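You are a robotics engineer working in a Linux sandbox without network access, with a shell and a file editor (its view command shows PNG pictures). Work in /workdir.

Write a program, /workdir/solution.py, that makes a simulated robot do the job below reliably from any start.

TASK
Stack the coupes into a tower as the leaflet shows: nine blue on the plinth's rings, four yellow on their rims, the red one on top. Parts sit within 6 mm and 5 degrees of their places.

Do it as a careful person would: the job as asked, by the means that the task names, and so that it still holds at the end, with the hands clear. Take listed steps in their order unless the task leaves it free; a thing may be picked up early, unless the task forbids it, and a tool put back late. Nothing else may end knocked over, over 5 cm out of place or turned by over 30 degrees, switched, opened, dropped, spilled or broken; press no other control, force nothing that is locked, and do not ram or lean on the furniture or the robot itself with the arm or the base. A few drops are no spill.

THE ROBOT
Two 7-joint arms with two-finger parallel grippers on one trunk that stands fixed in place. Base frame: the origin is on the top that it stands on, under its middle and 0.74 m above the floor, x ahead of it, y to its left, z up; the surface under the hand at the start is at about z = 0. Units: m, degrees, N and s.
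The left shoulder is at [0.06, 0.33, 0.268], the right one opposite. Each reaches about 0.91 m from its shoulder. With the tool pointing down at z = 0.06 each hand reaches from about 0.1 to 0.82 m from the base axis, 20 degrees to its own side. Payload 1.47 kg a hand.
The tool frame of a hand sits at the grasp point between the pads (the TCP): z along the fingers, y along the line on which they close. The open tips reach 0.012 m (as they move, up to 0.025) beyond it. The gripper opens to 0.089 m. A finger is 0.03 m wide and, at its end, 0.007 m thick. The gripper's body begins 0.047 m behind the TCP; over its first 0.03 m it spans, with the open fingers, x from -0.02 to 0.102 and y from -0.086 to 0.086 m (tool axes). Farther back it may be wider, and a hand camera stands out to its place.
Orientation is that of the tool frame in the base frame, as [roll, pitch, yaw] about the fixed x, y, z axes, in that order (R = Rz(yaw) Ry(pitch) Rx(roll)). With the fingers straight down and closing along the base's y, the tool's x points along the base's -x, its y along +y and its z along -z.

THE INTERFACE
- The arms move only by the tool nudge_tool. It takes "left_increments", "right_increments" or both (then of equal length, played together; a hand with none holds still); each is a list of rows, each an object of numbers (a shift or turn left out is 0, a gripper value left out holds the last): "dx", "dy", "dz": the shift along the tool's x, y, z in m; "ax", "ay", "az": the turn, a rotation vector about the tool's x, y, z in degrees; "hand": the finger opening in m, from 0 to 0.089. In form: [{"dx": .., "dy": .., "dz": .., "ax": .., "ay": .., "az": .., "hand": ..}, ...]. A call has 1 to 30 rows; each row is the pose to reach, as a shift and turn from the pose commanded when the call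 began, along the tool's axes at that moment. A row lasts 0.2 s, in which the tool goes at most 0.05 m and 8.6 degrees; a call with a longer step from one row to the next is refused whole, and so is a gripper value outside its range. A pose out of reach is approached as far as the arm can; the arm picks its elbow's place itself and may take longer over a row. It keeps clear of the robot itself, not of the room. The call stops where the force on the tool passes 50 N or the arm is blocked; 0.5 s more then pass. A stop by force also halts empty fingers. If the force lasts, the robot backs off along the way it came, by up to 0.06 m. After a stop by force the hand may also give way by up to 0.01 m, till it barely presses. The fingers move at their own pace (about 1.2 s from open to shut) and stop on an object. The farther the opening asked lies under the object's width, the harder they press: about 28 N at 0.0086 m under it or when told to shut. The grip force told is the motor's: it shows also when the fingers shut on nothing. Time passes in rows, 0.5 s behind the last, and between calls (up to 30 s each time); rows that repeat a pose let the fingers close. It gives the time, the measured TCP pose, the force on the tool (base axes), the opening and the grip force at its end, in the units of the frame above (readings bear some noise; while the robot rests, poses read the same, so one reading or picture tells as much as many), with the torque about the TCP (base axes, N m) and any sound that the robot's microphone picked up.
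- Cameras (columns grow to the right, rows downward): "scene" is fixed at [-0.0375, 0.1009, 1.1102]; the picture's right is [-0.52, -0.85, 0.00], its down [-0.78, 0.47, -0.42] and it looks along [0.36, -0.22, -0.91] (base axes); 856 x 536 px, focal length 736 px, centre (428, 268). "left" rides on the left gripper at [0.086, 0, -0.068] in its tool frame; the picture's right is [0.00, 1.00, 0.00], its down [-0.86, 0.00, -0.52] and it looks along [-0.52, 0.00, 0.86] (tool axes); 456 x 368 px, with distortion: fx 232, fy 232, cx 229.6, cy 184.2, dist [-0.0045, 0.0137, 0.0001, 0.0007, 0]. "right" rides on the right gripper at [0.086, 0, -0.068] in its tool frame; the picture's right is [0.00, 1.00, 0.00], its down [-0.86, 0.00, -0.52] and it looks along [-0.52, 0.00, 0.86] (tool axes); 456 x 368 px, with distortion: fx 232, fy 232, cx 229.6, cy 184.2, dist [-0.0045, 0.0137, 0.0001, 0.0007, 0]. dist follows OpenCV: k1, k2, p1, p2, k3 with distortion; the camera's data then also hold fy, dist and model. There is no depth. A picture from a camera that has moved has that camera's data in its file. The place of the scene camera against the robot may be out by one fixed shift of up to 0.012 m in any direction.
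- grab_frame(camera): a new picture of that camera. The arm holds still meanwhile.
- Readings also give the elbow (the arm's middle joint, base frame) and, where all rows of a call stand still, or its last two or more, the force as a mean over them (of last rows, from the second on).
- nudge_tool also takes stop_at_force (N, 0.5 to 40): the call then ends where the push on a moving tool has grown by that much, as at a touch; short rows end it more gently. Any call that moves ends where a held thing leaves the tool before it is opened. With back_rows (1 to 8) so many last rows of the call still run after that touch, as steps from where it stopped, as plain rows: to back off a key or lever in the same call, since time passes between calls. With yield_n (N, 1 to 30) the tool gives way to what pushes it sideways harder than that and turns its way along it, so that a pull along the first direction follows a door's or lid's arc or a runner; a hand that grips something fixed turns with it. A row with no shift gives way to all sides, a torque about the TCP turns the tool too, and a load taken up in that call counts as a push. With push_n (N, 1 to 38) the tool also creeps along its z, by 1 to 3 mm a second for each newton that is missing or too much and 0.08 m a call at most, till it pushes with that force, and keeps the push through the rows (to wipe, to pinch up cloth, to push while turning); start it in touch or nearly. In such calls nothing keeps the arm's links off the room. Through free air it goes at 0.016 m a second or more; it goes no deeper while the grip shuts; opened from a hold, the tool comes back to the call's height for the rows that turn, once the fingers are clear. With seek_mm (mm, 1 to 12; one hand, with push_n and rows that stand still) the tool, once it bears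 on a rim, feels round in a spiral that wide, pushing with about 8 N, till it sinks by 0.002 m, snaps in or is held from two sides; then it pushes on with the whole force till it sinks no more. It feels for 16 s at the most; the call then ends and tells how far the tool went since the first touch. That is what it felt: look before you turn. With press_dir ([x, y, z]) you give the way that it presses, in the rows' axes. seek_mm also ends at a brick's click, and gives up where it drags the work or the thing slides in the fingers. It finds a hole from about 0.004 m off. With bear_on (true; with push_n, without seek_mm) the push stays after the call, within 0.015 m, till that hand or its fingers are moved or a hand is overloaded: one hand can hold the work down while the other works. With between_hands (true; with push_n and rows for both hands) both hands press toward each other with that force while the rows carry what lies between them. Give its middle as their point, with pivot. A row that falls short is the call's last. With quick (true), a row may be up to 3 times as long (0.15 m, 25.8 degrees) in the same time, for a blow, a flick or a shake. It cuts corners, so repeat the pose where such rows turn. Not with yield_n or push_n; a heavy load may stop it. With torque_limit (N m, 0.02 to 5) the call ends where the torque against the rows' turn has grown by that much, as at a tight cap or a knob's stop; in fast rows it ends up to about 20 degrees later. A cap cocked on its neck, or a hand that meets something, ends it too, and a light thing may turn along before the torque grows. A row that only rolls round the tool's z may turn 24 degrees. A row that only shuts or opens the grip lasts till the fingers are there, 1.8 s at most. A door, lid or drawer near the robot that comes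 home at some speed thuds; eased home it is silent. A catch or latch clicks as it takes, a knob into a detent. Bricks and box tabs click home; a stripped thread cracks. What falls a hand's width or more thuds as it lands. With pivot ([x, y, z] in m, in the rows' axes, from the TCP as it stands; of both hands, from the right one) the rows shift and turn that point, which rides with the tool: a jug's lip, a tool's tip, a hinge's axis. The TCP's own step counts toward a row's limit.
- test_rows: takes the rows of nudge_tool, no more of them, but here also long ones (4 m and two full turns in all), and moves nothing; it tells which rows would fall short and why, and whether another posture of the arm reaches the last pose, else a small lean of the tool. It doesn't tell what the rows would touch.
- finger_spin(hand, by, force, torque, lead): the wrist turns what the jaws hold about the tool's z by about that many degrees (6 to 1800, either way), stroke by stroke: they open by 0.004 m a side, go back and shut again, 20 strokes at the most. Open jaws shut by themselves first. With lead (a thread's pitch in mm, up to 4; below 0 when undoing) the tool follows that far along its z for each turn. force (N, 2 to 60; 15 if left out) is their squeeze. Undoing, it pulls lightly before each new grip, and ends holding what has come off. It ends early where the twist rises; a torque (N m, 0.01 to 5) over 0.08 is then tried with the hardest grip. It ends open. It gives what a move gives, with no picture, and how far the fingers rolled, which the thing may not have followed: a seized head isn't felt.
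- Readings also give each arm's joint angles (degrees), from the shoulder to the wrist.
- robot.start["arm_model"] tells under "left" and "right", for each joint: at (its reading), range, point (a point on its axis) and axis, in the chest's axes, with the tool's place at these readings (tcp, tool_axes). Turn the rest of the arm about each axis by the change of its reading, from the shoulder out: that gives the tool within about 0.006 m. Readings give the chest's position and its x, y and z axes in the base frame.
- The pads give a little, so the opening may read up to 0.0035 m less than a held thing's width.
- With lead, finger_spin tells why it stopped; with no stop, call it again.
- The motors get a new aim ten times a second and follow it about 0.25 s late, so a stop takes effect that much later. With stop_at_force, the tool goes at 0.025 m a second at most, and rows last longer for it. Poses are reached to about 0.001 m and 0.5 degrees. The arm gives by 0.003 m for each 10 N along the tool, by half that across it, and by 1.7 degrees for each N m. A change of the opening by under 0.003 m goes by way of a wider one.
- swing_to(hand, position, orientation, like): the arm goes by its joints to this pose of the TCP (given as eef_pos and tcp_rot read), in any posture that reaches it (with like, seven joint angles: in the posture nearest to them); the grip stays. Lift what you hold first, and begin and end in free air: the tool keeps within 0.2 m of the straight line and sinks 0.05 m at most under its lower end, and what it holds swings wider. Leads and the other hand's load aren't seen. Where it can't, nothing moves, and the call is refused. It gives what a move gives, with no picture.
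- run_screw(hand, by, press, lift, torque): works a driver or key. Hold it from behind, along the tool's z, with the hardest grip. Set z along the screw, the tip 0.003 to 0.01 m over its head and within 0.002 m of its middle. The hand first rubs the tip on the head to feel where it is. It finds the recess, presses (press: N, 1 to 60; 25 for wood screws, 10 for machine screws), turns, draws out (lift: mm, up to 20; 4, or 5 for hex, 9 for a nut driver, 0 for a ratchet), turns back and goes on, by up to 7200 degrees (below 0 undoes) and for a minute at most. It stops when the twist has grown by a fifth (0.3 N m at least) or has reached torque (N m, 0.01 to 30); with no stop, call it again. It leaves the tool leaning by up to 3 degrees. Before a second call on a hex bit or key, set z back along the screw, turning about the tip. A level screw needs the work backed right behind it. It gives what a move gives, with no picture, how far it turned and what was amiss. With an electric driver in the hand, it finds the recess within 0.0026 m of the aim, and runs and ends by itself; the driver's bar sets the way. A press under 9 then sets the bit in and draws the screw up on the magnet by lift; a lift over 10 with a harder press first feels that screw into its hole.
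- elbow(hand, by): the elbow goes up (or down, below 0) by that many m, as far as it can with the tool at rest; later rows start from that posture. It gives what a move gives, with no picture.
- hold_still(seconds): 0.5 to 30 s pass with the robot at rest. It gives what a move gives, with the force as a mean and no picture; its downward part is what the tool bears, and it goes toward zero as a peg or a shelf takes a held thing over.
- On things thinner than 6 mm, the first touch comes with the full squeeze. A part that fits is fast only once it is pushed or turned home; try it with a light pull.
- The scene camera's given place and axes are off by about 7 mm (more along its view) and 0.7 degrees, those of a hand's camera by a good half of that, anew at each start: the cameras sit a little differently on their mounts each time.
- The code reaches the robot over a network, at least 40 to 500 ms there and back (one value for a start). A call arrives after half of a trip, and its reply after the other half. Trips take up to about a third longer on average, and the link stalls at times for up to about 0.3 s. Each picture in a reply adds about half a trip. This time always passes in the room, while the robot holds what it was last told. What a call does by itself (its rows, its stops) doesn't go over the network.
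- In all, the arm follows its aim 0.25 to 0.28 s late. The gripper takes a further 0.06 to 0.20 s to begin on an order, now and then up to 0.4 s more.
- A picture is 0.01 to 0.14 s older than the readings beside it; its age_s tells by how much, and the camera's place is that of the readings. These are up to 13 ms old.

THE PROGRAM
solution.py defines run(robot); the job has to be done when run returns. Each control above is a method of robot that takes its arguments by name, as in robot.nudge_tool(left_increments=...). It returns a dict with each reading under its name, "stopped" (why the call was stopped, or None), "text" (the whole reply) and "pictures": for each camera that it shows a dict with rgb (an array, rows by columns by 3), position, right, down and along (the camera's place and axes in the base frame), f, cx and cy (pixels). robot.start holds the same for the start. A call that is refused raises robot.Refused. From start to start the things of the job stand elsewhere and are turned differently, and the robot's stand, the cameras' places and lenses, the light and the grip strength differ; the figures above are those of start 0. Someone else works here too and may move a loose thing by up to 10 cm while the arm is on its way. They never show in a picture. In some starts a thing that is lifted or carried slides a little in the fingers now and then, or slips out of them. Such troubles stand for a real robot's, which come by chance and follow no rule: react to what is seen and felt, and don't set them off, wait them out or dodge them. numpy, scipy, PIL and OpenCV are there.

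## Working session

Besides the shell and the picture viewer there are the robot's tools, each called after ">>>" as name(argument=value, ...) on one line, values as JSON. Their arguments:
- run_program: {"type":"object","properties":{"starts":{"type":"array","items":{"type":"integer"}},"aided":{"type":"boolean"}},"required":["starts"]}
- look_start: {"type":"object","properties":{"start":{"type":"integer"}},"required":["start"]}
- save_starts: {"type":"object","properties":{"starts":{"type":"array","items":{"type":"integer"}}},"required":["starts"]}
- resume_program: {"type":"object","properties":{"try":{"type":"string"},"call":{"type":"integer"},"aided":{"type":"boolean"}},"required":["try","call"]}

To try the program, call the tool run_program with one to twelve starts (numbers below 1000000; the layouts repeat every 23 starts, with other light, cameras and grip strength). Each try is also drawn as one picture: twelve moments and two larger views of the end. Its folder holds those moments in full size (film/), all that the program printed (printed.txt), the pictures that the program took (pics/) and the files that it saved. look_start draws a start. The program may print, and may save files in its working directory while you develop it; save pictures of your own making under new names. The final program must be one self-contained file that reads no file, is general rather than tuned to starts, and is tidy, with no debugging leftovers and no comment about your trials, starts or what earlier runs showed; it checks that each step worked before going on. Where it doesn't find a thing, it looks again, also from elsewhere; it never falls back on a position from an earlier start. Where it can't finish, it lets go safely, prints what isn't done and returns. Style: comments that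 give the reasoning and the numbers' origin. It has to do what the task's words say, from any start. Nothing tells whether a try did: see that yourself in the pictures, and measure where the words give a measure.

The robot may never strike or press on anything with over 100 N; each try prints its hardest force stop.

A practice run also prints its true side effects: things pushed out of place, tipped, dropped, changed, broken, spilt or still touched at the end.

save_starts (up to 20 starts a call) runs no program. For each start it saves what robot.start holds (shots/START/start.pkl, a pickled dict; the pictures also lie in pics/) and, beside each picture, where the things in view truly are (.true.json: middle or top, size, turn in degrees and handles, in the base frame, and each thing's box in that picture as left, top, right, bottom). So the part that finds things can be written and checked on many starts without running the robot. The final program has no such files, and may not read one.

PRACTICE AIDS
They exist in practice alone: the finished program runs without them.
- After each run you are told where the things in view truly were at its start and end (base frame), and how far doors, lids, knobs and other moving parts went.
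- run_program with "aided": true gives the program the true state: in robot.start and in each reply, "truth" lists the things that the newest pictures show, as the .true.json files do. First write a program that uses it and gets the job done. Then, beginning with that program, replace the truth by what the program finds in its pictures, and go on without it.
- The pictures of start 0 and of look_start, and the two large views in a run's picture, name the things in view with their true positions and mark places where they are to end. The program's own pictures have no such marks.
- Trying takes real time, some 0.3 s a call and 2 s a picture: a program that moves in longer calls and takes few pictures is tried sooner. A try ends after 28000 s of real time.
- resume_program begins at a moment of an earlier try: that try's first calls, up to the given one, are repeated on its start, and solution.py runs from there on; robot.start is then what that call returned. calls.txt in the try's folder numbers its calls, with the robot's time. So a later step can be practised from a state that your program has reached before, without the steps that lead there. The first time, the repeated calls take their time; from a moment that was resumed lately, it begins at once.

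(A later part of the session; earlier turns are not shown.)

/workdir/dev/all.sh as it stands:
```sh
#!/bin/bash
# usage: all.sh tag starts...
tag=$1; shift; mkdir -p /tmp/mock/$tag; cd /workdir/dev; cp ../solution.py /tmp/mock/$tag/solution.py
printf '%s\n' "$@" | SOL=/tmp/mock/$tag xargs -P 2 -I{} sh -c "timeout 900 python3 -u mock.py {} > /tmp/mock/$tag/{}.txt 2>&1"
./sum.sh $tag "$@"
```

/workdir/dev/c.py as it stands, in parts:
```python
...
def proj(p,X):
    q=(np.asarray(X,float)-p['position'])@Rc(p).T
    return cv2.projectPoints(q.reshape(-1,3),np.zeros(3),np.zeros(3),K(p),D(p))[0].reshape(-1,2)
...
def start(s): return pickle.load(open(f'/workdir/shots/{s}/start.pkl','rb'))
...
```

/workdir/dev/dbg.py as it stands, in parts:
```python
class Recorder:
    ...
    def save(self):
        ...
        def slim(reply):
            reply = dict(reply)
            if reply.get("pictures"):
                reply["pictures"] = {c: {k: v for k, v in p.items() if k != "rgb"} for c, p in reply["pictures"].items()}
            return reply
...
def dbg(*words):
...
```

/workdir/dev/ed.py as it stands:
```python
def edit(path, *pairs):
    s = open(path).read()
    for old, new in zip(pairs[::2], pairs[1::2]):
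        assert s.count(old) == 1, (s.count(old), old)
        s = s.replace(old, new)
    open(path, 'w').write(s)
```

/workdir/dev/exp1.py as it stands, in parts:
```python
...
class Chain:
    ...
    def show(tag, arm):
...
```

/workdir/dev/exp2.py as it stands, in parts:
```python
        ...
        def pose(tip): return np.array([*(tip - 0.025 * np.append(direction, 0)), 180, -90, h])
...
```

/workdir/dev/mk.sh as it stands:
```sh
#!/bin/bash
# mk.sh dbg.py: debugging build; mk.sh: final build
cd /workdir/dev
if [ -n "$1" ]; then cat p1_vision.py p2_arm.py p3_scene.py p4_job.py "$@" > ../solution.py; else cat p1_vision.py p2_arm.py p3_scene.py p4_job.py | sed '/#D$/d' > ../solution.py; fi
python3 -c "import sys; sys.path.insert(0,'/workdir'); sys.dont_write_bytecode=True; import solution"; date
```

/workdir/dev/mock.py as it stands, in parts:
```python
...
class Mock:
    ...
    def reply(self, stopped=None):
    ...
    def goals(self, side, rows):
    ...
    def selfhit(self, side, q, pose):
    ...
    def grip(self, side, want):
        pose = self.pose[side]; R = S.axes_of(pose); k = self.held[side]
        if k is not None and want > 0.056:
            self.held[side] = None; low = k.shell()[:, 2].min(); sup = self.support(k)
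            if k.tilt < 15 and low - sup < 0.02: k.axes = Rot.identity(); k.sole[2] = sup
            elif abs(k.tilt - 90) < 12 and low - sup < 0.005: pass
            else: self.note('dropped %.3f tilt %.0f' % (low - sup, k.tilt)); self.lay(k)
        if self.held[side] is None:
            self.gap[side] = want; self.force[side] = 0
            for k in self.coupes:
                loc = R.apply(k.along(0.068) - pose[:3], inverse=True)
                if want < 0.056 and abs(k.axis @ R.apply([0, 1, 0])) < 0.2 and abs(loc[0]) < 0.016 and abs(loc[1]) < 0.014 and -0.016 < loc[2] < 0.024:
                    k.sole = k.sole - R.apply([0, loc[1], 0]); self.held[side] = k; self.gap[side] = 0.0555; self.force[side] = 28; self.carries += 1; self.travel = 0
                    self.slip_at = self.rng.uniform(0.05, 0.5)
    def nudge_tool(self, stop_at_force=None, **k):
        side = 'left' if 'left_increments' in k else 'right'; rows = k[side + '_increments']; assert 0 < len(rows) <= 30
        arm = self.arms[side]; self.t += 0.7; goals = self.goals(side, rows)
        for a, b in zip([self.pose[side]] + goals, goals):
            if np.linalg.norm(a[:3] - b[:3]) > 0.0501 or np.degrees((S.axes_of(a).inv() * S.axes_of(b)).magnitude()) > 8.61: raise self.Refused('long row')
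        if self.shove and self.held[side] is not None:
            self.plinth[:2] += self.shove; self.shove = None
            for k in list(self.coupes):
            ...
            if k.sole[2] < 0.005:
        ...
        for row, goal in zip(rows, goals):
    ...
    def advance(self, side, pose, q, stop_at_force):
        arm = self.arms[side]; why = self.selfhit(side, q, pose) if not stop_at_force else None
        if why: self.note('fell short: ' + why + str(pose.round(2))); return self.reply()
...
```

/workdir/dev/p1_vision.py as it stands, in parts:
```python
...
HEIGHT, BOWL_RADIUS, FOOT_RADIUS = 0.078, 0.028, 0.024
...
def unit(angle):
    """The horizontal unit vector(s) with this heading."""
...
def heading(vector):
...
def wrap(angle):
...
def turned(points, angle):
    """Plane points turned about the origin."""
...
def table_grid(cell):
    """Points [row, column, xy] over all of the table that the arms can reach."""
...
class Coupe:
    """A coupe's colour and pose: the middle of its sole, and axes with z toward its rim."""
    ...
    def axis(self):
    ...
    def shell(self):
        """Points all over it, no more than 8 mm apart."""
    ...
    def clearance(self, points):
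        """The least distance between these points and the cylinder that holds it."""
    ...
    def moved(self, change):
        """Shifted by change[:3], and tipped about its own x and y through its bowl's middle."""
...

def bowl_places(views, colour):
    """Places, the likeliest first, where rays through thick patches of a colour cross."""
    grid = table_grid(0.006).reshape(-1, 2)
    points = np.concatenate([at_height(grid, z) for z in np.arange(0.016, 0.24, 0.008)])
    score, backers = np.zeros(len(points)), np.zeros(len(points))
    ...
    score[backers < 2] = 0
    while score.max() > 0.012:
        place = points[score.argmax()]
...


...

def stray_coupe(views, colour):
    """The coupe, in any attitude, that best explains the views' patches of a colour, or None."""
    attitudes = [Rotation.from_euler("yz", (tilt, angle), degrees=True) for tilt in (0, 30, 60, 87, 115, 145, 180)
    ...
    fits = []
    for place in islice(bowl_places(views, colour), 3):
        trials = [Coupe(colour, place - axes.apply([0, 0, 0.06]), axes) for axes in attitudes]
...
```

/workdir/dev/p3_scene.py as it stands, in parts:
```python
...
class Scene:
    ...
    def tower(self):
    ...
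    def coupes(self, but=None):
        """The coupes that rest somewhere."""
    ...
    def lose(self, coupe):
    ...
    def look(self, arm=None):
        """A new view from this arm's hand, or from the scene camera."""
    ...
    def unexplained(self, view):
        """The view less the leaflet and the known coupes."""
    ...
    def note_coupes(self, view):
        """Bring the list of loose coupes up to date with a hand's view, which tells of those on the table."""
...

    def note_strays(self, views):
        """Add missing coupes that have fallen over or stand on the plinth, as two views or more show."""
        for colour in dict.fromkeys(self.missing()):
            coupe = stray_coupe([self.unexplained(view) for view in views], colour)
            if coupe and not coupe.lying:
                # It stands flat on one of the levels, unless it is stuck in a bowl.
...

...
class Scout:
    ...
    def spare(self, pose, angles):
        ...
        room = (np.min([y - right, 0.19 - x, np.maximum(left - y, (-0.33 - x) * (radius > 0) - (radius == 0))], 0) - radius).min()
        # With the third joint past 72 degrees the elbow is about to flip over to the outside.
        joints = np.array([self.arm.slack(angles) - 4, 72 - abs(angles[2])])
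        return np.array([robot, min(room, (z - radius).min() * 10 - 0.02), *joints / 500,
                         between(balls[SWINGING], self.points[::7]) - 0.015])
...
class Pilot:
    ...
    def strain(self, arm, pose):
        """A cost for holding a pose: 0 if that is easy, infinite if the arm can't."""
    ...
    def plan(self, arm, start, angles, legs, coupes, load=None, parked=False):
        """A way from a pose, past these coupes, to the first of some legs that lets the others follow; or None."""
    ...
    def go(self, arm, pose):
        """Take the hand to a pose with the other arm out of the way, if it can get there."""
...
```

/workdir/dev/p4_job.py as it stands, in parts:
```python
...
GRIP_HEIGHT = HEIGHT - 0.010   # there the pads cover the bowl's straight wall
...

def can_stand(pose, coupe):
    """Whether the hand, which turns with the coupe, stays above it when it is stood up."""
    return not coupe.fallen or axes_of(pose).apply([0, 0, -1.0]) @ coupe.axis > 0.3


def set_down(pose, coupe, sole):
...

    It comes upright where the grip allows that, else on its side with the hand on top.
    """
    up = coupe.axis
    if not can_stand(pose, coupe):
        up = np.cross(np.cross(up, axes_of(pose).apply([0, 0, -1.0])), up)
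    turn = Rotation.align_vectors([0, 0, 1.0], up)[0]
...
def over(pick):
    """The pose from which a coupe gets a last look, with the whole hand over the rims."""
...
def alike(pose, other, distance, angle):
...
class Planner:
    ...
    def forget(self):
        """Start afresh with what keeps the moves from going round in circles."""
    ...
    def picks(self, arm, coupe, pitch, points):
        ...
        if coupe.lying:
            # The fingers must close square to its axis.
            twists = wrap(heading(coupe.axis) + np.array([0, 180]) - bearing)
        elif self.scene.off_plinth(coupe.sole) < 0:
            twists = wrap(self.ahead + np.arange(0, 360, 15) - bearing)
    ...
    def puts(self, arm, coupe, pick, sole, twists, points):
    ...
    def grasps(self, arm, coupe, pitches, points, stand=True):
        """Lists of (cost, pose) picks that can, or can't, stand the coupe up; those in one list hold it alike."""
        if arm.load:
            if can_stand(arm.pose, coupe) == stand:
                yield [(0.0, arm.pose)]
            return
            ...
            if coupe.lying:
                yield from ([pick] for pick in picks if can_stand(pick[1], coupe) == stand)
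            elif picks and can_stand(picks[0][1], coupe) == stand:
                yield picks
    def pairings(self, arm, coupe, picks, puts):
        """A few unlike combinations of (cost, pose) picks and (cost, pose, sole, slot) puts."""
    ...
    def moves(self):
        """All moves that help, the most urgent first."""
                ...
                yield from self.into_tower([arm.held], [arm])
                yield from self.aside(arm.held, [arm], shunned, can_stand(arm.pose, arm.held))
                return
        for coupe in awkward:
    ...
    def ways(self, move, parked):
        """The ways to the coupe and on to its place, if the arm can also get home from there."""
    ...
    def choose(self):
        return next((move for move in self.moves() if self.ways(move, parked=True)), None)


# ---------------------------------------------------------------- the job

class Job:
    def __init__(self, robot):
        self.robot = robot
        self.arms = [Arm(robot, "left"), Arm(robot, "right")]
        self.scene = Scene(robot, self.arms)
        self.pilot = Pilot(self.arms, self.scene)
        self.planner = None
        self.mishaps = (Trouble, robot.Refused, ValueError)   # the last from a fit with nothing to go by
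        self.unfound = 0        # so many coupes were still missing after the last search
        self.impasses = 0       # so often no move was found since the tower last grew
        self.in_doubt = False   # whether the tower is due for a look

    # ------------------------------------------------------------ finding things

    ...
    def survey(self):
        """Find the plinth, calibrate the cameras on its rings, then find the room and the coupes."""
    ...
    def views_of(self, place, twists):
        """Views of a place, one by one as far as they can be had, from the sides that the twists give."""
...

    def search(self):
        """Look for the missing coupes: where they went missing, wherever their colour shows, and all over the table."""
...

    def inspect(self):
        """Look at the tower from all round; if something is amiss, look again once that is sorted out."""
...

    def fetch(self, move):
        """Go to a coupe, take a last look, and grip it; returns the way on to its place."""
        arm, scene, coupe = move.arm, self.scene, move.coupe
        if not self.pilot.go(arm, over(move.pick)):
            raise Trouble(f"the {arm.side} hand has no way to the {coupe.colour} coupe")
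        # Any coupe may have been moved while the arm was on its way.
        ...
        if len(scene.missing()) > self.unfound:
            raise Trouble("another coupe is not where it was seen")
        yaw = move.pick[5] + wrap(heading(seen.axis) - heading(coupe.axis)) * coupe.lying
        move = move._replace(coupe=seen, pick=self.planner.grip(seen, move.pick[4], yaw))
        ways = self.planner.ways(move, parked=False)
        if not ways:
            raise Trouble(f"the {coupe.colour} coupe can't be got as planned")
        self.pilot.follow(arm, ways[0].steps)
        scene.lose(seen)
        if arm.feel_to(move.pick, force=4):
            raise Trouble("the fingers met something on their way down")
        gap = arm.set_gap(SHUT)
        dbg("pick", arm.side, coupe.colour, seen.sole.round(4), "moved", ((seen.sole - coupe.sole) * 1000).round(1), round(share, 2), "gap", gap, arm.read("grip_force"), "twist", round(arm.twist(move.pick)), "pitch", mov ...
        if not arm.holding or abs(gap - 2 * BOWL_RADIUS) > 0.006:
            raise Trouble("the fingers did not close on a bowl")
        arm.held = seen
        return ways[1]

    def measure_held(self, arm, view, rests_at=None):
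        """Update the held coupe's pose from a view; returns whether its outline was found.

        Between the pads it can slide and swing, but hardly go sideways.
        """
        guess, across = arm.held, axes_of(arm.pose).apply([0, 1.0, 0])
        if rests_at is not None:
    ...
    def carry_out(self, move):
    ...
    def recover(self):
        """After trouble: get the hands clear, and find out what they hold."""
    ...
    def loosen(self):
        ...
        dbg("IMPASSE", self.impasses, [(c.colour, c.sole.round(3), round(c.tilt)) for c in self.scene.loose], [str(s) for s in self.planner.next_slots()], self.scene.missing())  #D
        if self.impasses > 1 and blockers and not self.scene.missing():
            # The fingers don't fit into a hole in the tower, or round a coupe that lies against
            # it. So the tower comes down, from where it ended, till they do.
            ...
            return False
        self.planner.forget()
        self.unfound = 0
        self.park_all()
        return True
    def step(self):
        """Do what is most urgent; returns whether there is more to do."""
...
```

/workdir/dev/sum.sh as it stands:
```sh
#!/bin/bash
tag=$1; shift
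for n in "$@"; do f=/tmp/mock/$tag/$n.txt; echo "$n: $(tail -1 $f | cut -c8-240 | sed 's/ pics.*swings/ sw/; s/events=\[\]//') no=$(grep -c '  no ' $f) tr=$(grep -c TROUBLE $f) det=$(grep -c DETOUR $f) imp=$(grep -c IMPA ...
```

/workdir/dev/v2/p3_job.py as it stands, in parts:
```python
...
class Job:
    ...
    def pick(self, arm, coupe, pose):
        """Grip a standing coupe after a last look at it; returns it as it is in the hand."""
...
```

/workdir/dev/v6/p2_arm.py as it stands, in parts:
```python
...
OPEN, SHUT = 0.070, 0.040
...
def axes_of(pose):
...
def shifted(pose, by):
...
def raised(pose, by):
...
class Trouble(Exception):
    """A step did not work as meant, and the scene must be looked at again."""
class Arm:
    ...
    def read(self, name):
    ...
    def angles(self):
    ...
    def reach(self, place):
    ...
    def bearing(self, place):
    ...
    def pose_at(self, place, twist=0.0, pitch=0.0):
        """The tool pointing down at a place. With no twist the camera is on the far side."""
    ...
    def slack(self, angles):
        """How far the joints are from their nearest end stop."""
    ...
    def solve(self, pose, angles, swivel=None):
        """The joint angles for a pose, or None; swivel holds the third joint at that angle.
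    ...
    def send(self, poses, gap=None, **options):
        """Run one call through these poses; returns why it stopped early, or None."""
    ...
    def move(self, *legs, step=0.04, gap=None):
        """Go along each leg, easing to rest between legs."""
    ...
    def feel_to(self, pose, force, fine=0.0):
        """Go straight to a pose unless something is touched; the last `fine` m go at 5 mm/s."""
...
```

```bash
cd /workdir/dev; cat > e.py <<'E'
from ed import edit
edit('p3_scene.py',
'''        # With the third joint past 72 degrees the elbow is about to flip over to the outside.
        joints = np.array([self.arm.slack(angles) - 4, 72 - abs(angles[2])])
''',
'''        # With the fourth joint at 23 degrees the arm is straight, and with the third past 72
        # the elbow is about to flip over to the outside.
        joints = np.array([min(self.arm.slack(angles) - 4, angles[3] - 35), 72 - abs(angles[2])])
''',
'''    def note_strays(self, views):
        """Add missing coupes that have fallen over or stand on the plinth, as two views or more show."""
        for colour in dict.fromkeys(self.missing()):
            coupe = stray_coupe([self.unexplained(view) for view in views], colour)
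''',
'''    def note_strays(self, views, place):
        """Add missing coupes near a place that have fallen over or stand on the plinth, as two views or more show."""
        for colour in dict.fromkeys(self.missing()):
            coupe = stray_coupe([self.unexplained(view) for view in views], colour, place)
''')
edit('p1_vision.py',
'''def bowl_places(views, colour):
    """Places, the likeliest first, where rays through thick patches of a colour cross."""
    grid = table_grid(0.006).reshape(-1, 2)
''',
'''def bowl_places(views, colour, near):
    """Places near another, the likeliest first, where rays through thick patches of a colour cross."""
    grid = table_grid(0.006).reshape(-1, 2)
    grid = grid[np.linalg.norm(grid - near, axis=1) < 0.17]
''',
'''    while score.max() > 0.012:''', '''    while score.max(initial=0) > 0.012:''',
'''def stray_coupe(views, colour):
    """The coupe, in any attitude, that best explains the views' patches of a colour, or None."""''',
'''def stray_coupe(views, colour, near):
    """The coupe near a place, in any attitude, that best explains the views' patches of a colour, or None."""''',
'''bowl_places(views, colour), 3)''', '''bowl_places(views, colour, near), 3)''')
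s = open('p4_job.py').read()
a, b = s.index('    def search(self):'), s.index('    def inspect(self):')
s = s[:a] + '''    def examine(self, place):
        """Look at a place from more sides, till a missing coupe is found or none shows there; returns the views."""
        scene, views, missing = self.scene, [], len(self.scene.missing())
        for view in islice(self.views_of(place, (-50, 50, 0, -110, 110)), 4):
            views.append(view)
            scene.note_coupes(view)
            if len(views) > 1:
                scene.note_strays(views, place)
            showing = any(np.linalg.norm(hint - place) < 0.12 for view in views for hint in scene.hints(view))
            if len(scene.missing()) < missing or (len(views) > 1 and not showing):
                break
        return views

    def search(self):
        """Look for the missing coupes: where they went missing, wherever their colour shows, and all over the table."""
        scene, empty = self.scene, []
        lookouts = [(arm, (x, scene.walls.mean() + aside * arm.outward), twist) for arm in self.arms
                    for x, aside, twist in ((0.38, 0.42, 0), (0.45, 0.28, -130 * arm.outward), (0.30, 0.08, 0), (0.48, 0.05, 0),
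                                            (0.24, 0.48, 0), (0.54, 0.40, 0), (0.2, 0.0, 90 * arm.outward))]
        lookouts.sort(key=lambda lookout: lookout[0] in self.pilot.at_home)
        # The scene camera is coarse, and an arm or the furniture may hide anything from it. So
        # it only tells the hands where to look.
        views, leads = [scene.look()], scene.leads[:2]
        while missing := len(scene.missing()):
            hints = chain(leads, *map(scene.hints, views[::-1]))
            hint = next((hint for hint in hints if all(np.linalg.norm(hint - place) > 0.1 for place in empty)), None)
            if hint is not None and len(empty) < 8:
                dbg("  hint", hint.round(3), scene.missing())  #D
                leads = [lead for lead in leads if lead is not hint]
                views += self.examine(hint)
                if len(scene.missing()) >= missing:
                    empty.append(hint)
            elif lookouts:
                arm, place, twist = lookouts.pop(0)
                if self.pilot.go(arm, arm.pose_at((*place, 0.34), twist)):
                    views.append(scene.look(arm))
                    scene.note_coupes(views[-1])
            else:
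                break
        scene.leads, self.unfound = [], len(scene.missing())
        dbg("searched; missing", scene.missing(), len(scene.loose))  #D

''' + s[b:]
open('p4_job.py', 'w').write(s)
edit('p4_job.py',
'''def can_stand(pose, coupe):
    """Whether the hand, which turns with the coupe, stays above it when it is stood up."""
    return not coupe.fallen or axes_of(pose).apply([0, 0, -1.0]) @ coupe.axis > 0.3
''',
'''def can_set(pose, coupe, stand):
    """Whether the hand, which turns with the coupe, stays above it when that is stood up, or else laid down."""
    _, across, along = axes_of(pose).apply(coupe.axis, inverse=True)
    return -along > 0.3 and abs(across) < 0.2 if stand else abs(along) < 0.85
''',
'''    It comes upright where the grip allows that, else on its side with the hand on top.
    """
    up = coupe.axis
    if not can_stand(pose, coupe):
''',
'''    It comes upright or, if the sole is to be a bowl's radius up, on its side with the hand on top.
    """
    up = coupe.axis
    if sole[2] == BOWL_RADIUS:
''',
'''            # The fingers must close square to its axis.
            twists = wrap(heading(coupe.axis) + np.array([0, 180]) - bearing)
''',
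'''            # The fingers close square to its axis, or so little askew that both pads still meet the bowl.
            twists = wrap(heading(coupe.axis) + np.add.outer((0, 20, -20, 35, -35), (0, 180)).ravel() - bearing)
''',
'''        """Lists of (cost, pose) picks that can, or can't, stand the coupe up; those in one list hold it alike."""
        if arm.load:
            if can_stand(arm.pose, coupe) == stand:
''',
'''        """Lists of (cost, pose) picks that can stand the coupe up, or else lay it down; those in one list hold it alike."""
        if arm.load:
            if can_set(arm.pose, coupe, stand):
''',
'''for pick in picks if can_stand(pick[1], coupe) == stand)''', '''for pick in picks if can_set(pick[1], coupe, stand))''',
'''elif picks and can_stand(picks[0][1], coupe) == stand:''', '''elif picks and can_set(picks[0][1], coupe, stand):''',
'''                yield from self.aside(arm.held, [arm], shunned, can_stand(arm.pose, arm.held))
''',
'''                for stand in (True, False):
                    yield from self.aside(arm.held, [arm], shunned, stand)
''',
'''        self.planner.forget()
        self.unfound = 0
''',
'''        for coupe in filter(lambda coupe: coupe.fallen, self.scene.loose):
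            # It may have been seen wrongly, or have rolled on since.
            self.scene.lose(coupe)
        self.planner.forget()
        self.unfound = 0
''')
edit('mock.py', "why = self.selfhit(side, q, pose) if not stop_at_force else None", "why = self.selfhit(side, q, pose) if not stop_at_force or q is None else None",
 "abs(k.axis @ R.apply([0, 1, 0])) < 0.2 and", "abs(k.axis @ R.apply([0, 1, 0])) < 0.65 and",
 "-0.016 < loc[2] < 0.024", "-0.016 < loc[2] < 0.028")
E
python3 e.py && ./mk.sh dbg.py && ./all.sh h 61 1 f9 f17 f19 f31 f49 f16 f24 f50
```

```text
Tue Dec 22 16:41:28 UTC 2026
61:  61 OK  done=14 worst=0.3 carries=16 t=637 sw=48  cpu 34 no=2 tr=0 det=3 imp=0
1:  1 OK  done=14 worst=0.3 carries=16 t=537 sw=27  cpu 33 no=7 tr=0 det=0 imp=0
f9:  26 BAD done=8 worst=440.7 carries=24 t=1756 sw=160 events=['hand hits something at [  0.382  -0.099   0.031 180.    -55.    125.673] guarded=None', 'hand hits something at [   0.382   -0.098    0.031  180.     no=57 tr=14 det=7 imp=6
f17:  46 OK  done=14 worst=0.3 carries=32 t=1263 sw=98  cpu 74 no=27 tr=4 det=3 imp=2
f19:  37 BAD done=8 worst=431.6 carries=11 t=419 sw=32  cpu 28 no=0 tr=1 det=0 imp=3
f31:  34 OK  done=14 worst=0.3 carries=32 t=1249 sw=93  cpu 74 no=17 tr=4 det=5 imp=3
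f49:  2 OK  done=14 worst=0.2 carries=26 t=917 sw=34  cpu 50 no=6 tr=2 det=0 imp=3
f16:  33 OK  done=14 worst=0.3 carries=21 t=726 sw=28  cpu 43 no=6 tr=2 det=1 imp=0
f24:  24 OK  done=14 worst=0.3 carries=22 t=820 sw=58  cpu 51 no=8 tr=2 det=2 imp=0
f50:  49 OK  done=14 worst=0.4 carries=21 t=790 sw=54  cpu 39 no=1 tr=2 det=0 imp=0
```

```bash
cd /tmp/mock/h; grep -v "  no \|held\|down\|cal \|home\|new \|tower blue\|fits" f19.txt | cut -c1-250 | tail -22; echo; grep -v "  no \|held\|down\|cal \|home\|new \|tower blue\|fits" f9.txt | cut -c1-330 | tail -24; cd /workdir/dev; grep -n "def examine\|def can_set" p4_job.py
```

```text
[152]   hint [0.476 0.029] ['blue']
[158]   stray blue [0.4875 0.0808 0.0262] 87 -74
[158] searched; missing [] 9
[184] pick left yellow [0.4448 0.2691 0.    ] moved [ 0. -0.  0.] 1.0 gap 0.0555 28 twist 0 pitch 0.0
[194] None: off by [-0.2  0.1  0. ] mm 1.0 left 300.7 [0.41 0.28 0.  ]
[199] pick left blue [0.1417 0.0889 0.    ] moved [0.  0.1 0. ] 1.0 gap 0.0555 28 twist 0 pitch 0.0
[210] blue at [0.0, 0.0]: off by [ 0.1 -0.  -0. ] mm 0.89 left 326.5 [ 0.338 -0.103  0.012]
[217] pick left blue [0.401  0.4003 0.    ] moved [-0. -0.  0.] 1.0 gap 0.0555 28 twist 30 pitch 0.0
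[228] blue at [0.0, -1.0]: off by [ 0.1 -0.  -0. ] mm 0.89 left 356.5 [ 0.3519 -0.1634  0.012 ]
[233] pick left blue [ 0.1897 -0.2493  0.    ] moved [0.  0.1 0. ] 1.0 gap 0.0555 28 twist 90 pitch 0.0
[244] blue at [1.0, 0.0]: off by [ 0.  -0.1 -0. ] mm 0.92 left 380.9 [ 0.3984 -0.0891  0.012 ]
[244] IMPASSE 1 [('yellow', array([ 0.092, -0.058,  0.   ]), 0), ('yellow', array([ 0.442, -0.471,  0.   ]), 0), ('red', array([0.184, 0.264, 0.   ]), 0), ('blue', array([0.476, 0.118, 0.024]), 87), ('yellow', array([0.41, 0.28, 0.  ]), 0), ('yellow'
[248]   hint [0.488 0.081] ['blue']
[254]   stray blue [0.4874 0.0808 0.0263] 87 -74
[254] searched; missing [] 6
[254] IMPASSE 2 [('yellow', array([ 0.092, -0.058,  0.   ]), 0), ('yellow', array([ 0.442, -0.471,  0.   ]), 0), ('yellow', array([0.272, 0.209, 0.   ]), 0), ('yellow', array([0.41, 0.28, 0.  ]), 0), ('red', array([0.185, 0.264, 0.   ]), 0), ('blue',
[260]   hint [0.487 0.081] ['blue']
[266]   stray blue [0.4874 0.0808 0.0263] 87 -74
[266] searched; missing [] 6
[266] IMPASSE 3 [('yellow', array([ 0.092, -0.058,  0.   ]), 0), ('yellow', array([ 0.442, -0.471,  0.   ]), 0), ('yellow', array([0.272, 0.209, 0.   ]), 0), ('red', array([0.185, 0.264, 0.   ]), 0), ('yellow', array([0.41, 0.28, 0.  ]), 0), ('blue',
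Not done: blue at [1.0, -1.0], yellow at [-0.5, -0.5], yellow at [-0.5, 0.5], yellow at [0.5, -0.5], yellow at [0.5, 0.5], red at [0.0, 0.0].
RESULT  37 BAD done=8 worst=431.6 carries=11 t=419 pics=64 tests=47 swings=32 events=[] cpu 28

[949]   stray blue [ 0.3822 -0.0986  0.039 ] 180 -90
[949] searched; missing [] 6
[955] pick right blue [ 0.3822 -0.0987  0.078 ] moved [-0.1 -0.   0. ] 1.0 gap 0.04 0 twist 90 pitch -55.0
Trouble: the fingers did not close on a bowl.
[955] TROUBLE the fingers did not close on a bowl [  0.382  -0.099   0.032 180.    -55.    125.679] 
[959]   hint [ 0.382 -0.099] ['blue']
[966]   stray blue [ 0.3823 -0.0986  0.039 ] 180 -90
[966] searched; missing [] 6
[989] pick right blue [ 0.3821 -0.0987  0.078 ] moved [-0.1 -0.   0. ] 1.0 gap 0.04 0 twist -135 pitch -55.0
Trouble: the fingers did not close on a bowl.
[989] TROUBLE the fingers did not close on a bowl [  0.382  -0.098   0.031 180.    -55.    -99.323] 
[993]   hint [ 0.382 -0.099] ['blue']
[993]   DETOUR right 4 False
[1001]   stray blue [ 0.3822 -0.0986  0.039 ] 180 -90
[1001] searched; missing [] 6
[1026] pick left blue [ 0.3822 -0.0986  0.078 ] moved [-0.  0.  0.] 1.0 gap 0.04 0 twist -60 pitch -55.0
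Trouble: the fingers did not close on a bowl.
[1026] TROUBLE the fingers did not close on a bowl [   0.382   -0.098    0.031  180.     -55.    -113.066] 
[1030]   hint [ 0.382 -0.099] ['blue']
[1043]   stray blue [ 0.3822 -0.0986  0.039 ] 180 -90
[1043] searched; missing [] 6
[1055] IMPASSE 3 [('yellow', array([0.483, 0.244, 0.   ]), 0), ('yellow', array([ 0.2 , -0.56,  0.  ]), 0), ('yellow', array([0.141, 0.154, 0.   ]), 0), ('red', array([0.38, 0.28, 0.  ]), 0), ('yellow', array([ 0.41, -0.35,  0.  ]), 0), ('blue', array([ 0.382, -0.099,  0.078]), 180)] ['blue at [1.0, 1.0]'] []
Not done: blue at [1.0, 1.0], yellow at [-0.5, -0.5], yellow at [-0.5, 0.5], yellow at [0.5, -0.5], yellow at [0.5, 0.5], red at [0.0, 0.0].
RESULT  26 BAD done=8 worst=440.7 carries=24 t=1756 pics=234 tests=197 swings=160 events=['hand hits something at [  0.382  -0.099   0.031 180.    -55.    125.673] guarded=None', 'hand hits something at [   0.382   -0.098    0.031  180.     -55.    -113.065] guarded=None'] cpu 137
20:def can_set(pose, coupe, stand):
376:    def examine(self, place):
```

```bash
cd /workdir/dev; cat > e.py <<'E'
from ed import edit
edit('p4_job.py',
'''        return next((move for move in self.moves() if self.ways(move, parked=True)), None)
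''',
'''        return next((move for move in self.moves() if self.ways(move, parked=True)), None)

    def strokes(self, coupe):
        """(arm, first pose, last pose) with which one fingertip rolls a lying coupe toward its freer side."""
        points = self.scene.points(self.scene.coupes(but=coupe))
        way = max(heading(coupe.axis) + np.array([90, -90]),
                  key=lambda way: coupe.moved((*(0.03 * unit(way)), 0, 0, 0)).clearance(points))
        # The tip ends 0.02 under the TCP. The bowl goes half as far as the tip, so it passes under 0.022 of its 0.03.
        tip = coupe.along(GRIP_HEIGHT + 0.003) + (*(-0.011 * unit(way)), BOWL_RADIUS + 0.02)
        for arm, turn, finger in product(sorted(self.arms, key=lambda arm: arm.reach(tip)), (0, 180), (1, -1)):
            place = tip + (*(finger * (OPEN / 2 + 0.004) * unit(way + 90)), 0)
            first = arm.pose_at(place, wrap(way + turn - arm.bearing(place)))
            last = shifted(first, 0.044 * unit(way))
            if self.pilot.strain(arm, over(first)) < np.inf and self.pilot.plan(
                    arm, arm.pose, arm.angles, [over(first), raised(first, 0.006), raised(last, 0.006), over(last)],
                    self.scene.coupes(), parked=True):
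                yield arm, first, last
''',
'''    def fetch(self, move):
        """Go to a coupe, take a last look, and grip it; returns the way on to its place."""
        arm, scene, coupe = move.arm, self.scene, move.coupe
        if not self.pilot.go(arm, over(move.pick)):
''',
'''    def last_look(self, arm, coupe, pose):
        """Go to a pose over a coupe; returns the coupe as it is seen from there."""
        scene = self.scene
        if not self.pilot.go(arm, pose):
''',
'''            raise Trouble("another coupe is not where it was seen")
''',
'''            raise Trouble("another coupe is not where it was seen")
        return seen

    def roll_out(self, coupe):
        """Roll a coupe that lies where no grip fits; returns whether an arm could get at it."""
        for arm, *stroke in islice(self.planner.strokes(coupe), 1):
            seen = self.last_look(arm, coupe, over(stroke[0]))
            first, last = (shifted(pose, seen.along(GRIP_HEIGHT) - coupe.along(GRIP_HEIGHT)) for pose in stroke)
            self.scene.lose(seen)
            if arm.feel_to(raised(first, 0.008), force=3) or not arm.feel_to(raised(first, -0.006), force=2, fine=0.014):
                raise Trouble("the fingertip did not come down on the bowl")
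            # 3 N, some times its own weight, make it roll rather than the tip slide.
            arm.send(np.linspace(arm.pose, shifted(arm.pose, (last - first)[:2]), 16), push_n=3)
            arm.move(over(last), step=0.025)
            dbg("ROLLED", arm.side, seen.along(0.039).round(3), (last - first)[:2].round(3))  #D
            return True
        return False

    def fetch(self, move):
        """Go to a coupe, take a last look, and grip it; returns the way on to its place."""
        arm, scene, coupe = move.arm, self.scene, move.coupe
        seen = self.last_look(arm, coupe, over(move.pick))
''',
'''        if self.impasses > 1 and blockers and not self.scene.missing():
''',
'''        if self.impasses < 6 and any(self.roll_out(coupe) for coupe in self.scene.loose if coupe.lying):
            return True
        if self.impasses > 1 and blockers and not self.scene.missing():
''')
edit('mock.py',
'''    def nudge_tool(self, stop_at_force=None, **k):
''',
'''    def nudge_tool(self, stop_at_force=None, push_n=None, **k):
        if push_n:
            side = 'left' if 'left_increments' in k else 'right'; goal = self.goals(side, k[side + '_increments'])[-1]
            c = min(self.coupes, key=lambda c: S.clearance(self.pose[side], c.shell()))
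            c.sole = c.sole + (goal - self.pose[side])[:3] * (0.5, 0.5, 0); goal[2] += 0.004
            self.q[side] = self.arms[side].solve(goal, self.q[side]); self.pose[side] = goal; self.events = [e for e in self.events[:-1]]
            return self.reply()
''')
E
python3 e.py && ./mk.sh dbg.py && ./all.sh h f19; grep -v "  no \|held\|down\|cal \|home\|new \|tower blue\|fits" /tmp/mock/h/f19.txt | cut -c1-200 | sed -n '/IMPASSE/,$p' | head -30
```

```text
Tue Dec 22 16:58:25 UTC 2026
f19:  37 BAD done=0 worst=431.6 carries=1 t=67 sw=12 events=['CRASH'] cpu 11 no=0 tr=0 det=0 imp=0
```

```bash
tail -18 /tmp/mock/h/f19.txt | cut -c1-200
```

```text
         ~~~~~^^^
  File "/tmp/mock/h/solution.py", line 2131, in run
    Job(RECORDER).build()
    ~~~~~~~~~~~~~~~~~~~^^
  File "/tmp/mock/h/solution.py", line 2075, in build
    if not self.step():
           ~~~~~~~~~^^
  File "/tmp/mock/h/solution.py", line 2051, in step
    self.carry_out(move)
    ~~~~~~~~~~~~~~^^^^^^
  File "/tmp/mock/h/solution.py", line 1983, in carry_out
    self.deliver(move, ways[1] if arm.load else self.fetch(move))
                                                ~~~~~~~~~~^^^^^^
  File "/tmp/mock/h/solution.py", line 1884, in fetch
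    dbg("pick", arm.side, coupe.colour, seen.sole.round(4), "moved", ((seen.sole - coupe.sole) * 1000).round(1), round(share, 2), "gap", gap, arm.read("grip_force"), "twist", round(arm.twist(move.pick
                                                                                                                       ^^^^^
NameError: name 'share' is not defined
RESULT  37 BAD done=0 worst=431.6 carries=1 t=67 pics=13 tests=10 swings=12 events=['CRASH'] cpu 11
```

```bash
cd /workdir/dev; sed -i 's/((seen.sole - coupe.sole) \* 1000).round(1), round(share, 2), "gap"/((seen.sole - coupe.sole) * 1000).round(1), "gap"/' p4_job.py; ./mk.sh dbg.py && ./all.sh h f19; grep -v "  no \|held\|down\|cal \|home\|new \|tower blue\|fits" /tmp/mock/h/f19.txt | cut -c1-200 | sed -n '/IMPASSE/,$p' | head -20
```

```text
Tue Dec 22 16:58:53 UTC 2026
f19:  37 OK  done=14 worst=0.3 carries=21 t=799 sw=52  cpu 44 no=0 tr=2 det=0 imp=1
[244] IMPASSE 1 [('yellow', array([ 0.092, -0.058,  0.   ]), 0), ('yellow', array([ 0.442, -0.471,  0.   ]), 0), ('red', array([0.184, 0.264, 0.   ]), 0), ('blue', array([0.476, 0.118, 0.024]), 87), (
  MOCK EVENT hand hits something at [   0.518    0.016    0.076  180.       0.    -163.54 ] guarded=2
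[253] ROLLED left [0.487 0.081 0.026] [-0.042 -0.012]
[254]   hint [0.487 0.081] ['blue']
[260]   stray blue [0.4663 0.0746 0.0263] 87 -74
[260] searched; missing [] 6
[265] pick left blue [0.4554 0.112  0.0239] moved [0. 0. 0.] gap 0.0555 28 twist -19 pitch -20.0
[275] None: off by [0.3 1.1 0. ] mm 0.64 left 434.0 [0.2   0.1   0.028]
[284] pick left blue [0.2005 0.1009 0.028 ] moved [ 0.3 -0.1  0. ] gap 0.0555 28 twist 125 pitch -32.0
[298] None: off by [-0. -0.  0.] mm 0.98 left 477.3 [0.14 0.04 0.  ]
[303] pick left blue [0.14 0.04 0.  ] moved [ 0. -0.  0.] gap 0.0555 28 twist 74 pitch 0.0
[314] blue at [1.0, -1.0]: off by [-0.  0. -0.] mm 0.92 left 504.3 [ 0.4124 -0.1495  0.012 ]
[339] pick right yellow [ 0.0927 -0.0577  0.    ] moved [-0.  0.  0.] gap 0.0555 28 twist -104 pitch 0.0
[350] yellow at [-0.5, 0.5]: off by [-0.2  0.1  0. ] mm 0.97 right 556.7 [ 0.3008 -0.0798  0.09  ]
[357] pick right yellow [ 0.4418 -0.4713  0.    ] moved [-0.1  0.   0. ] gap 0.0555 28 twist -74 pitch 0.0
[368] yellow at [0.5, 0.5]: off by [-0.1  0.1  0. ] mm 0.98 right 581.5 [ 0.3612 -0.0658  0.09  ]
[376] pick left yellow [0.2724 0.2085 0.    ] moved [ 0. -0.  0.] gap 0.0555 28 twist 0 pitch 0.0
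[387] yellow at [-0.5, -0.5]: off by [-0. -0.  0.] mm 0.96 left 610.2 [ 0.3148 -0.1402  0.09  ]
[392] pick left yellow [0.4098 0.2801 0.    ] moved [ 0.1 -0.   0. ] gap 0.0555 28 twist 30 pitch 0.0
  MOCK slip lie [0.469 0.041 0.115]
```

```bash
cd /workdir/dev; python3 - <<'E'
import c
fp={s:[round(v,2) for v in c.start(s)['pictures']['scene']['position']] for s in (7,9,12,17)}
print(fp)
open('exp4.py','w').write('''

FP = %r
_build = Job.build
def prepare(job, kind):
    job.survey(); job.search(); sc, pl = job.scene, job.planner
    def lays():
        for dy in (0.0, 0.06, -0.06, 0.12, -0.12, 0.17, -0.17):
            spot = np.append(sc.leaflet[:2] + turned((-0.085, dy), sc.leaflet[2]), BOWL_RADIUS)
            for coupe in sorted(sc.loose, key=lambda k: np.linalg.norm(k.sole - spot)):
                if coupe.colour != "blue" or any(np.linalg.norm(k.sole[:2] - spot[:2]) < 0.11 for k in sc.coupes(but=coupe)): continue
                pts = sc.points(sc.coupes(but=coupe))
                for arm in job.arms:
                    for picks in pl.grasps(arm, coupe, (44, -44, -55), pts, False):
                        yield from pl.pairings(arm, coupe, picks, [(c, p, spot, None) for c, p in pl.puts(arm, coupe, picks[0][1], spot, wrap(sc.leaflet[2] + np.array([90, -90]) - arm.bearing(spot)), pts)])
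    for _ in range(6):
        move = next((m for m in lays() if pl.ways(m, True)), None)
        if move: break
        job.step()
    job.carry_out(move)
    lying = lambda: next(k for k in sc.loose if k.lying)
    def skewed(skew):
        k = lying()
        for m in pl.aside(k, job.arms, [], stand=False):
            if abs(abs(axes_of(m.pick).apply([0, 1, 0]) @ k.axis) - np.sin(np.radians(skew))) < 0.05 and pl.ways(m, True):
                dbg("EXP skew", skew); job.carry_out(m); return
    if kind %% 2:
        skewed(35); skewed(20); skewed(35)
    else:
        import builtins
        for _ in range(4):
            k = lying(); gap = -turned(k.along(0.07)[:2] - sc.leaflet[:2], -sc.leaflet[2])[0]; dbg("EXP gap to leaflet", round(gap, 3))
            if gap < 0.025: break
            way = min(heading(k.axis) + np.array([90, -90]), key=lambda w: abs(wrap(w - sc.leaflet[2])))
            real = Coupe.clearance
            strokes = pl.strokes
            def fake(coupe):
                globals()["max"] = lambda *a, **kw: (globals().pop("max"), way)[1] if "key" in kw else builtins.max(*a, **kw)
                return strokes(coupe)
            pl.strokes = fake; ok = job.roll_out(k); del pl.strokes
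            if not ok: dbg("EXP no stroke"); break
            job.search()
    dbg("EXP done")
def build(job):
    p = job.robot.start["pictures"]["scene"]["position"]
    for kind, f in enumerate(FP.values()):
        if np.abs(np.subtract(p, f)).max() < (0.02 if OUT is None else 0.006):
            try: prepare(job, kind)
            except Exception:
                dbg("EXP failed", __import__("traceback").format_exc()); job.recover()
    _build(job)
Job.build = build
''' % fp)
E
./mk.sh dbg.py exp4.py && ./all.sh h 7 9 12 17; grep -h "EXP\|ROLLED\|IMPASSE" /tmp/mock/h/{7,9,12,17}.txt | cut -c1-120
```

```text
{7: [np.float64(0.01), np.float64(-0.15), np.float64(1.08)], 9: [np.float64(-0.0), np.float64(0.21), np.float64(1.03)], 12: [np.float64(0.12), np.float64(0.07), np.float64(0.98)], 17: [np.float64(-0.04), np.float64(-0.06), np.float64(1.01)]}
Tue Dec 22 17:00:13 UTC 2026
7:  7 OK  done=14 worst=0.3 carries=19 t=743 sw=34  cpu 50 no=9 tr=0 det=3 imp=1
9:  9 OK  done=14 worst=0.3 carries=18 t=620 sw=23  cpu 39 no=4 tr=0 det=3 imp=0
12:  12 OK  done=14 worst=0.3 carries=16 t=571 sw=38  cpu 33 no=0 tr=0 det=0 imp=0
17:  17 OK  done=14 worst=0.3 carries=17 t=602 sw=16  cpu 36 no=0 tr=0 det=1 imp=0
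[51] EXP gap to leaflet 0.085
[58] ROLLED left [0.436 0.038 0.028] [ 0.044 -0.   ]
[65] EXP gap to leaflet 0.063
[72] ROLLED left [0.459 0.039 0.03 ] [0.044 0.   ]
[79] EXP gap to leaflet 0.041
[86] ROLLED left [0.481 0.039 0.03 ] [0.044 0.   ]
[93] EXP gap to leaflet 0.019
[93] EXP done
[260] IMPASSE 1 [('red', array([0.511, 0.331, 0.   ]), 0), ('blue', array([0.503, 0.   , 0.03 ]), 90), ('yellow', array(
[268] ROLLED left [0.503 0.039 0.03 ] [-0.044  0.   ]
[51] EXP done
[147] EXP failed Traceback (most recent call last):
[50] EXP failed Traceback (most recent call last):
```

```bash
cd /workdir/dev; grep -h -A7 "EXP failed" /tmp/mock/h/{12,17}.txt | cut -c1-160 | grep -v "\^"; grep -h "pick.*0.028\|EXP" /tmp/mock/h/9.txt | cut -c1-150
```

```text
[147] EXP failed Traceback (most recent call last):
  File "/tmp/mock/h/solution.py", line 2183, in build
    try: prepare(job, kind)
  File "/tmp/mock/h/solution.py", line 2155, in prepare
    job.carry_out(move)
  File "/tmp/mock/h/solution.py", line 1976, in carry_out
--
[50] EXP failed Traceback (most recent call last):
  File "/tmp/mock/h/solution.py", line 2183, in build
    try: prepare(job, kind)
  File "/tmp/mock/h/solution.py", line 2155, in prepare
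    job.carry_out(move)
  File "/tmp/mock/h/solution.py", line 1983, in carry_out
[51] EXP done
[60] pick right blue [ 0.433  -0.0107  0.028 ] moved [-0.1  1.1  0. ] gap 0.0555 28 twist -120 pitch 32.0
```

```bash
cd /workdir/dev; python3 - <<'E'
from ed import edit
edit('exp4.py', '''    def lays():
''', '''    while len(sc.tower()) < 6:
        try: job.step()
        except Trouble as t: dbg("TROUBLE", t); job.recover()
    def lays():
''', 'if coupe.colour != "blue" or any', 'if any', 'for _ in range(6):', 'for _ in range(2):')
E
./mk.sh dbg.py exp4.py && ./all.sh h 7 9 12 17; grep "EXP\|IMPASSE" /tmp/mock/h/{7,9,12,17}.txt | cut -c12-80
```

```text
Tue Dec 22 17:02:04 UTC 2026
7:  7 OK  done=14 worst=0.3 carries=19 t=753 sw=29  cpu 48 no=1 tr=0 det=1 imp=1
9:  9 OK  done=14 worst=0.3 carries=21 t=720 sw=30  cpu 46 no=5 tr=0 det=2 imp=0
12:  12 OK  done=14 worst=0.3 carries=18 t=694 sw=38  cpu 33 no=0 tr=0 det=0 imp=0
17:  17 OK  done=14 worst=0.3 carries=21 t=703 sw=18  cpu 35 no=0 tr=0 det=1 imp=0
/7.txt:[196] EXP gap to leaflet 0.085
/7.txt:[210] EXP gap to leaflet 0.063
/7.txt:[224] EXP gap to leaflet 0.041
/7.txt:[239] EXP gap to leaflet 0.019
/7.txt:[239] EXP done
/7.txt:[363] IMPASSE 1 [('red', array([0.511, 0.331, 0.   ]), 0), ('y
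/9.txt:[188] EXP skew 35
/9.txt:[207] EXP skew 20
/9.txt:[222] EXP skew 35
/9.txt:[239] EXP done
/12.txt:[202] EXP gap to leaflet 0.085
/12.txt:[216] EXP gap to leaflet 0.063
/12.txt:[230] EXP gap to leaflet 0.041
/12.txt:[244] EXP gap to leaflet 0.019
/12.txt:[244] EXP done
/17.txt:[188] EXP skew 35
/17.txt:[210] EXP skew 20
/17.txt:[225] EXP skew 35
/17.txt:[240] EXP done
```

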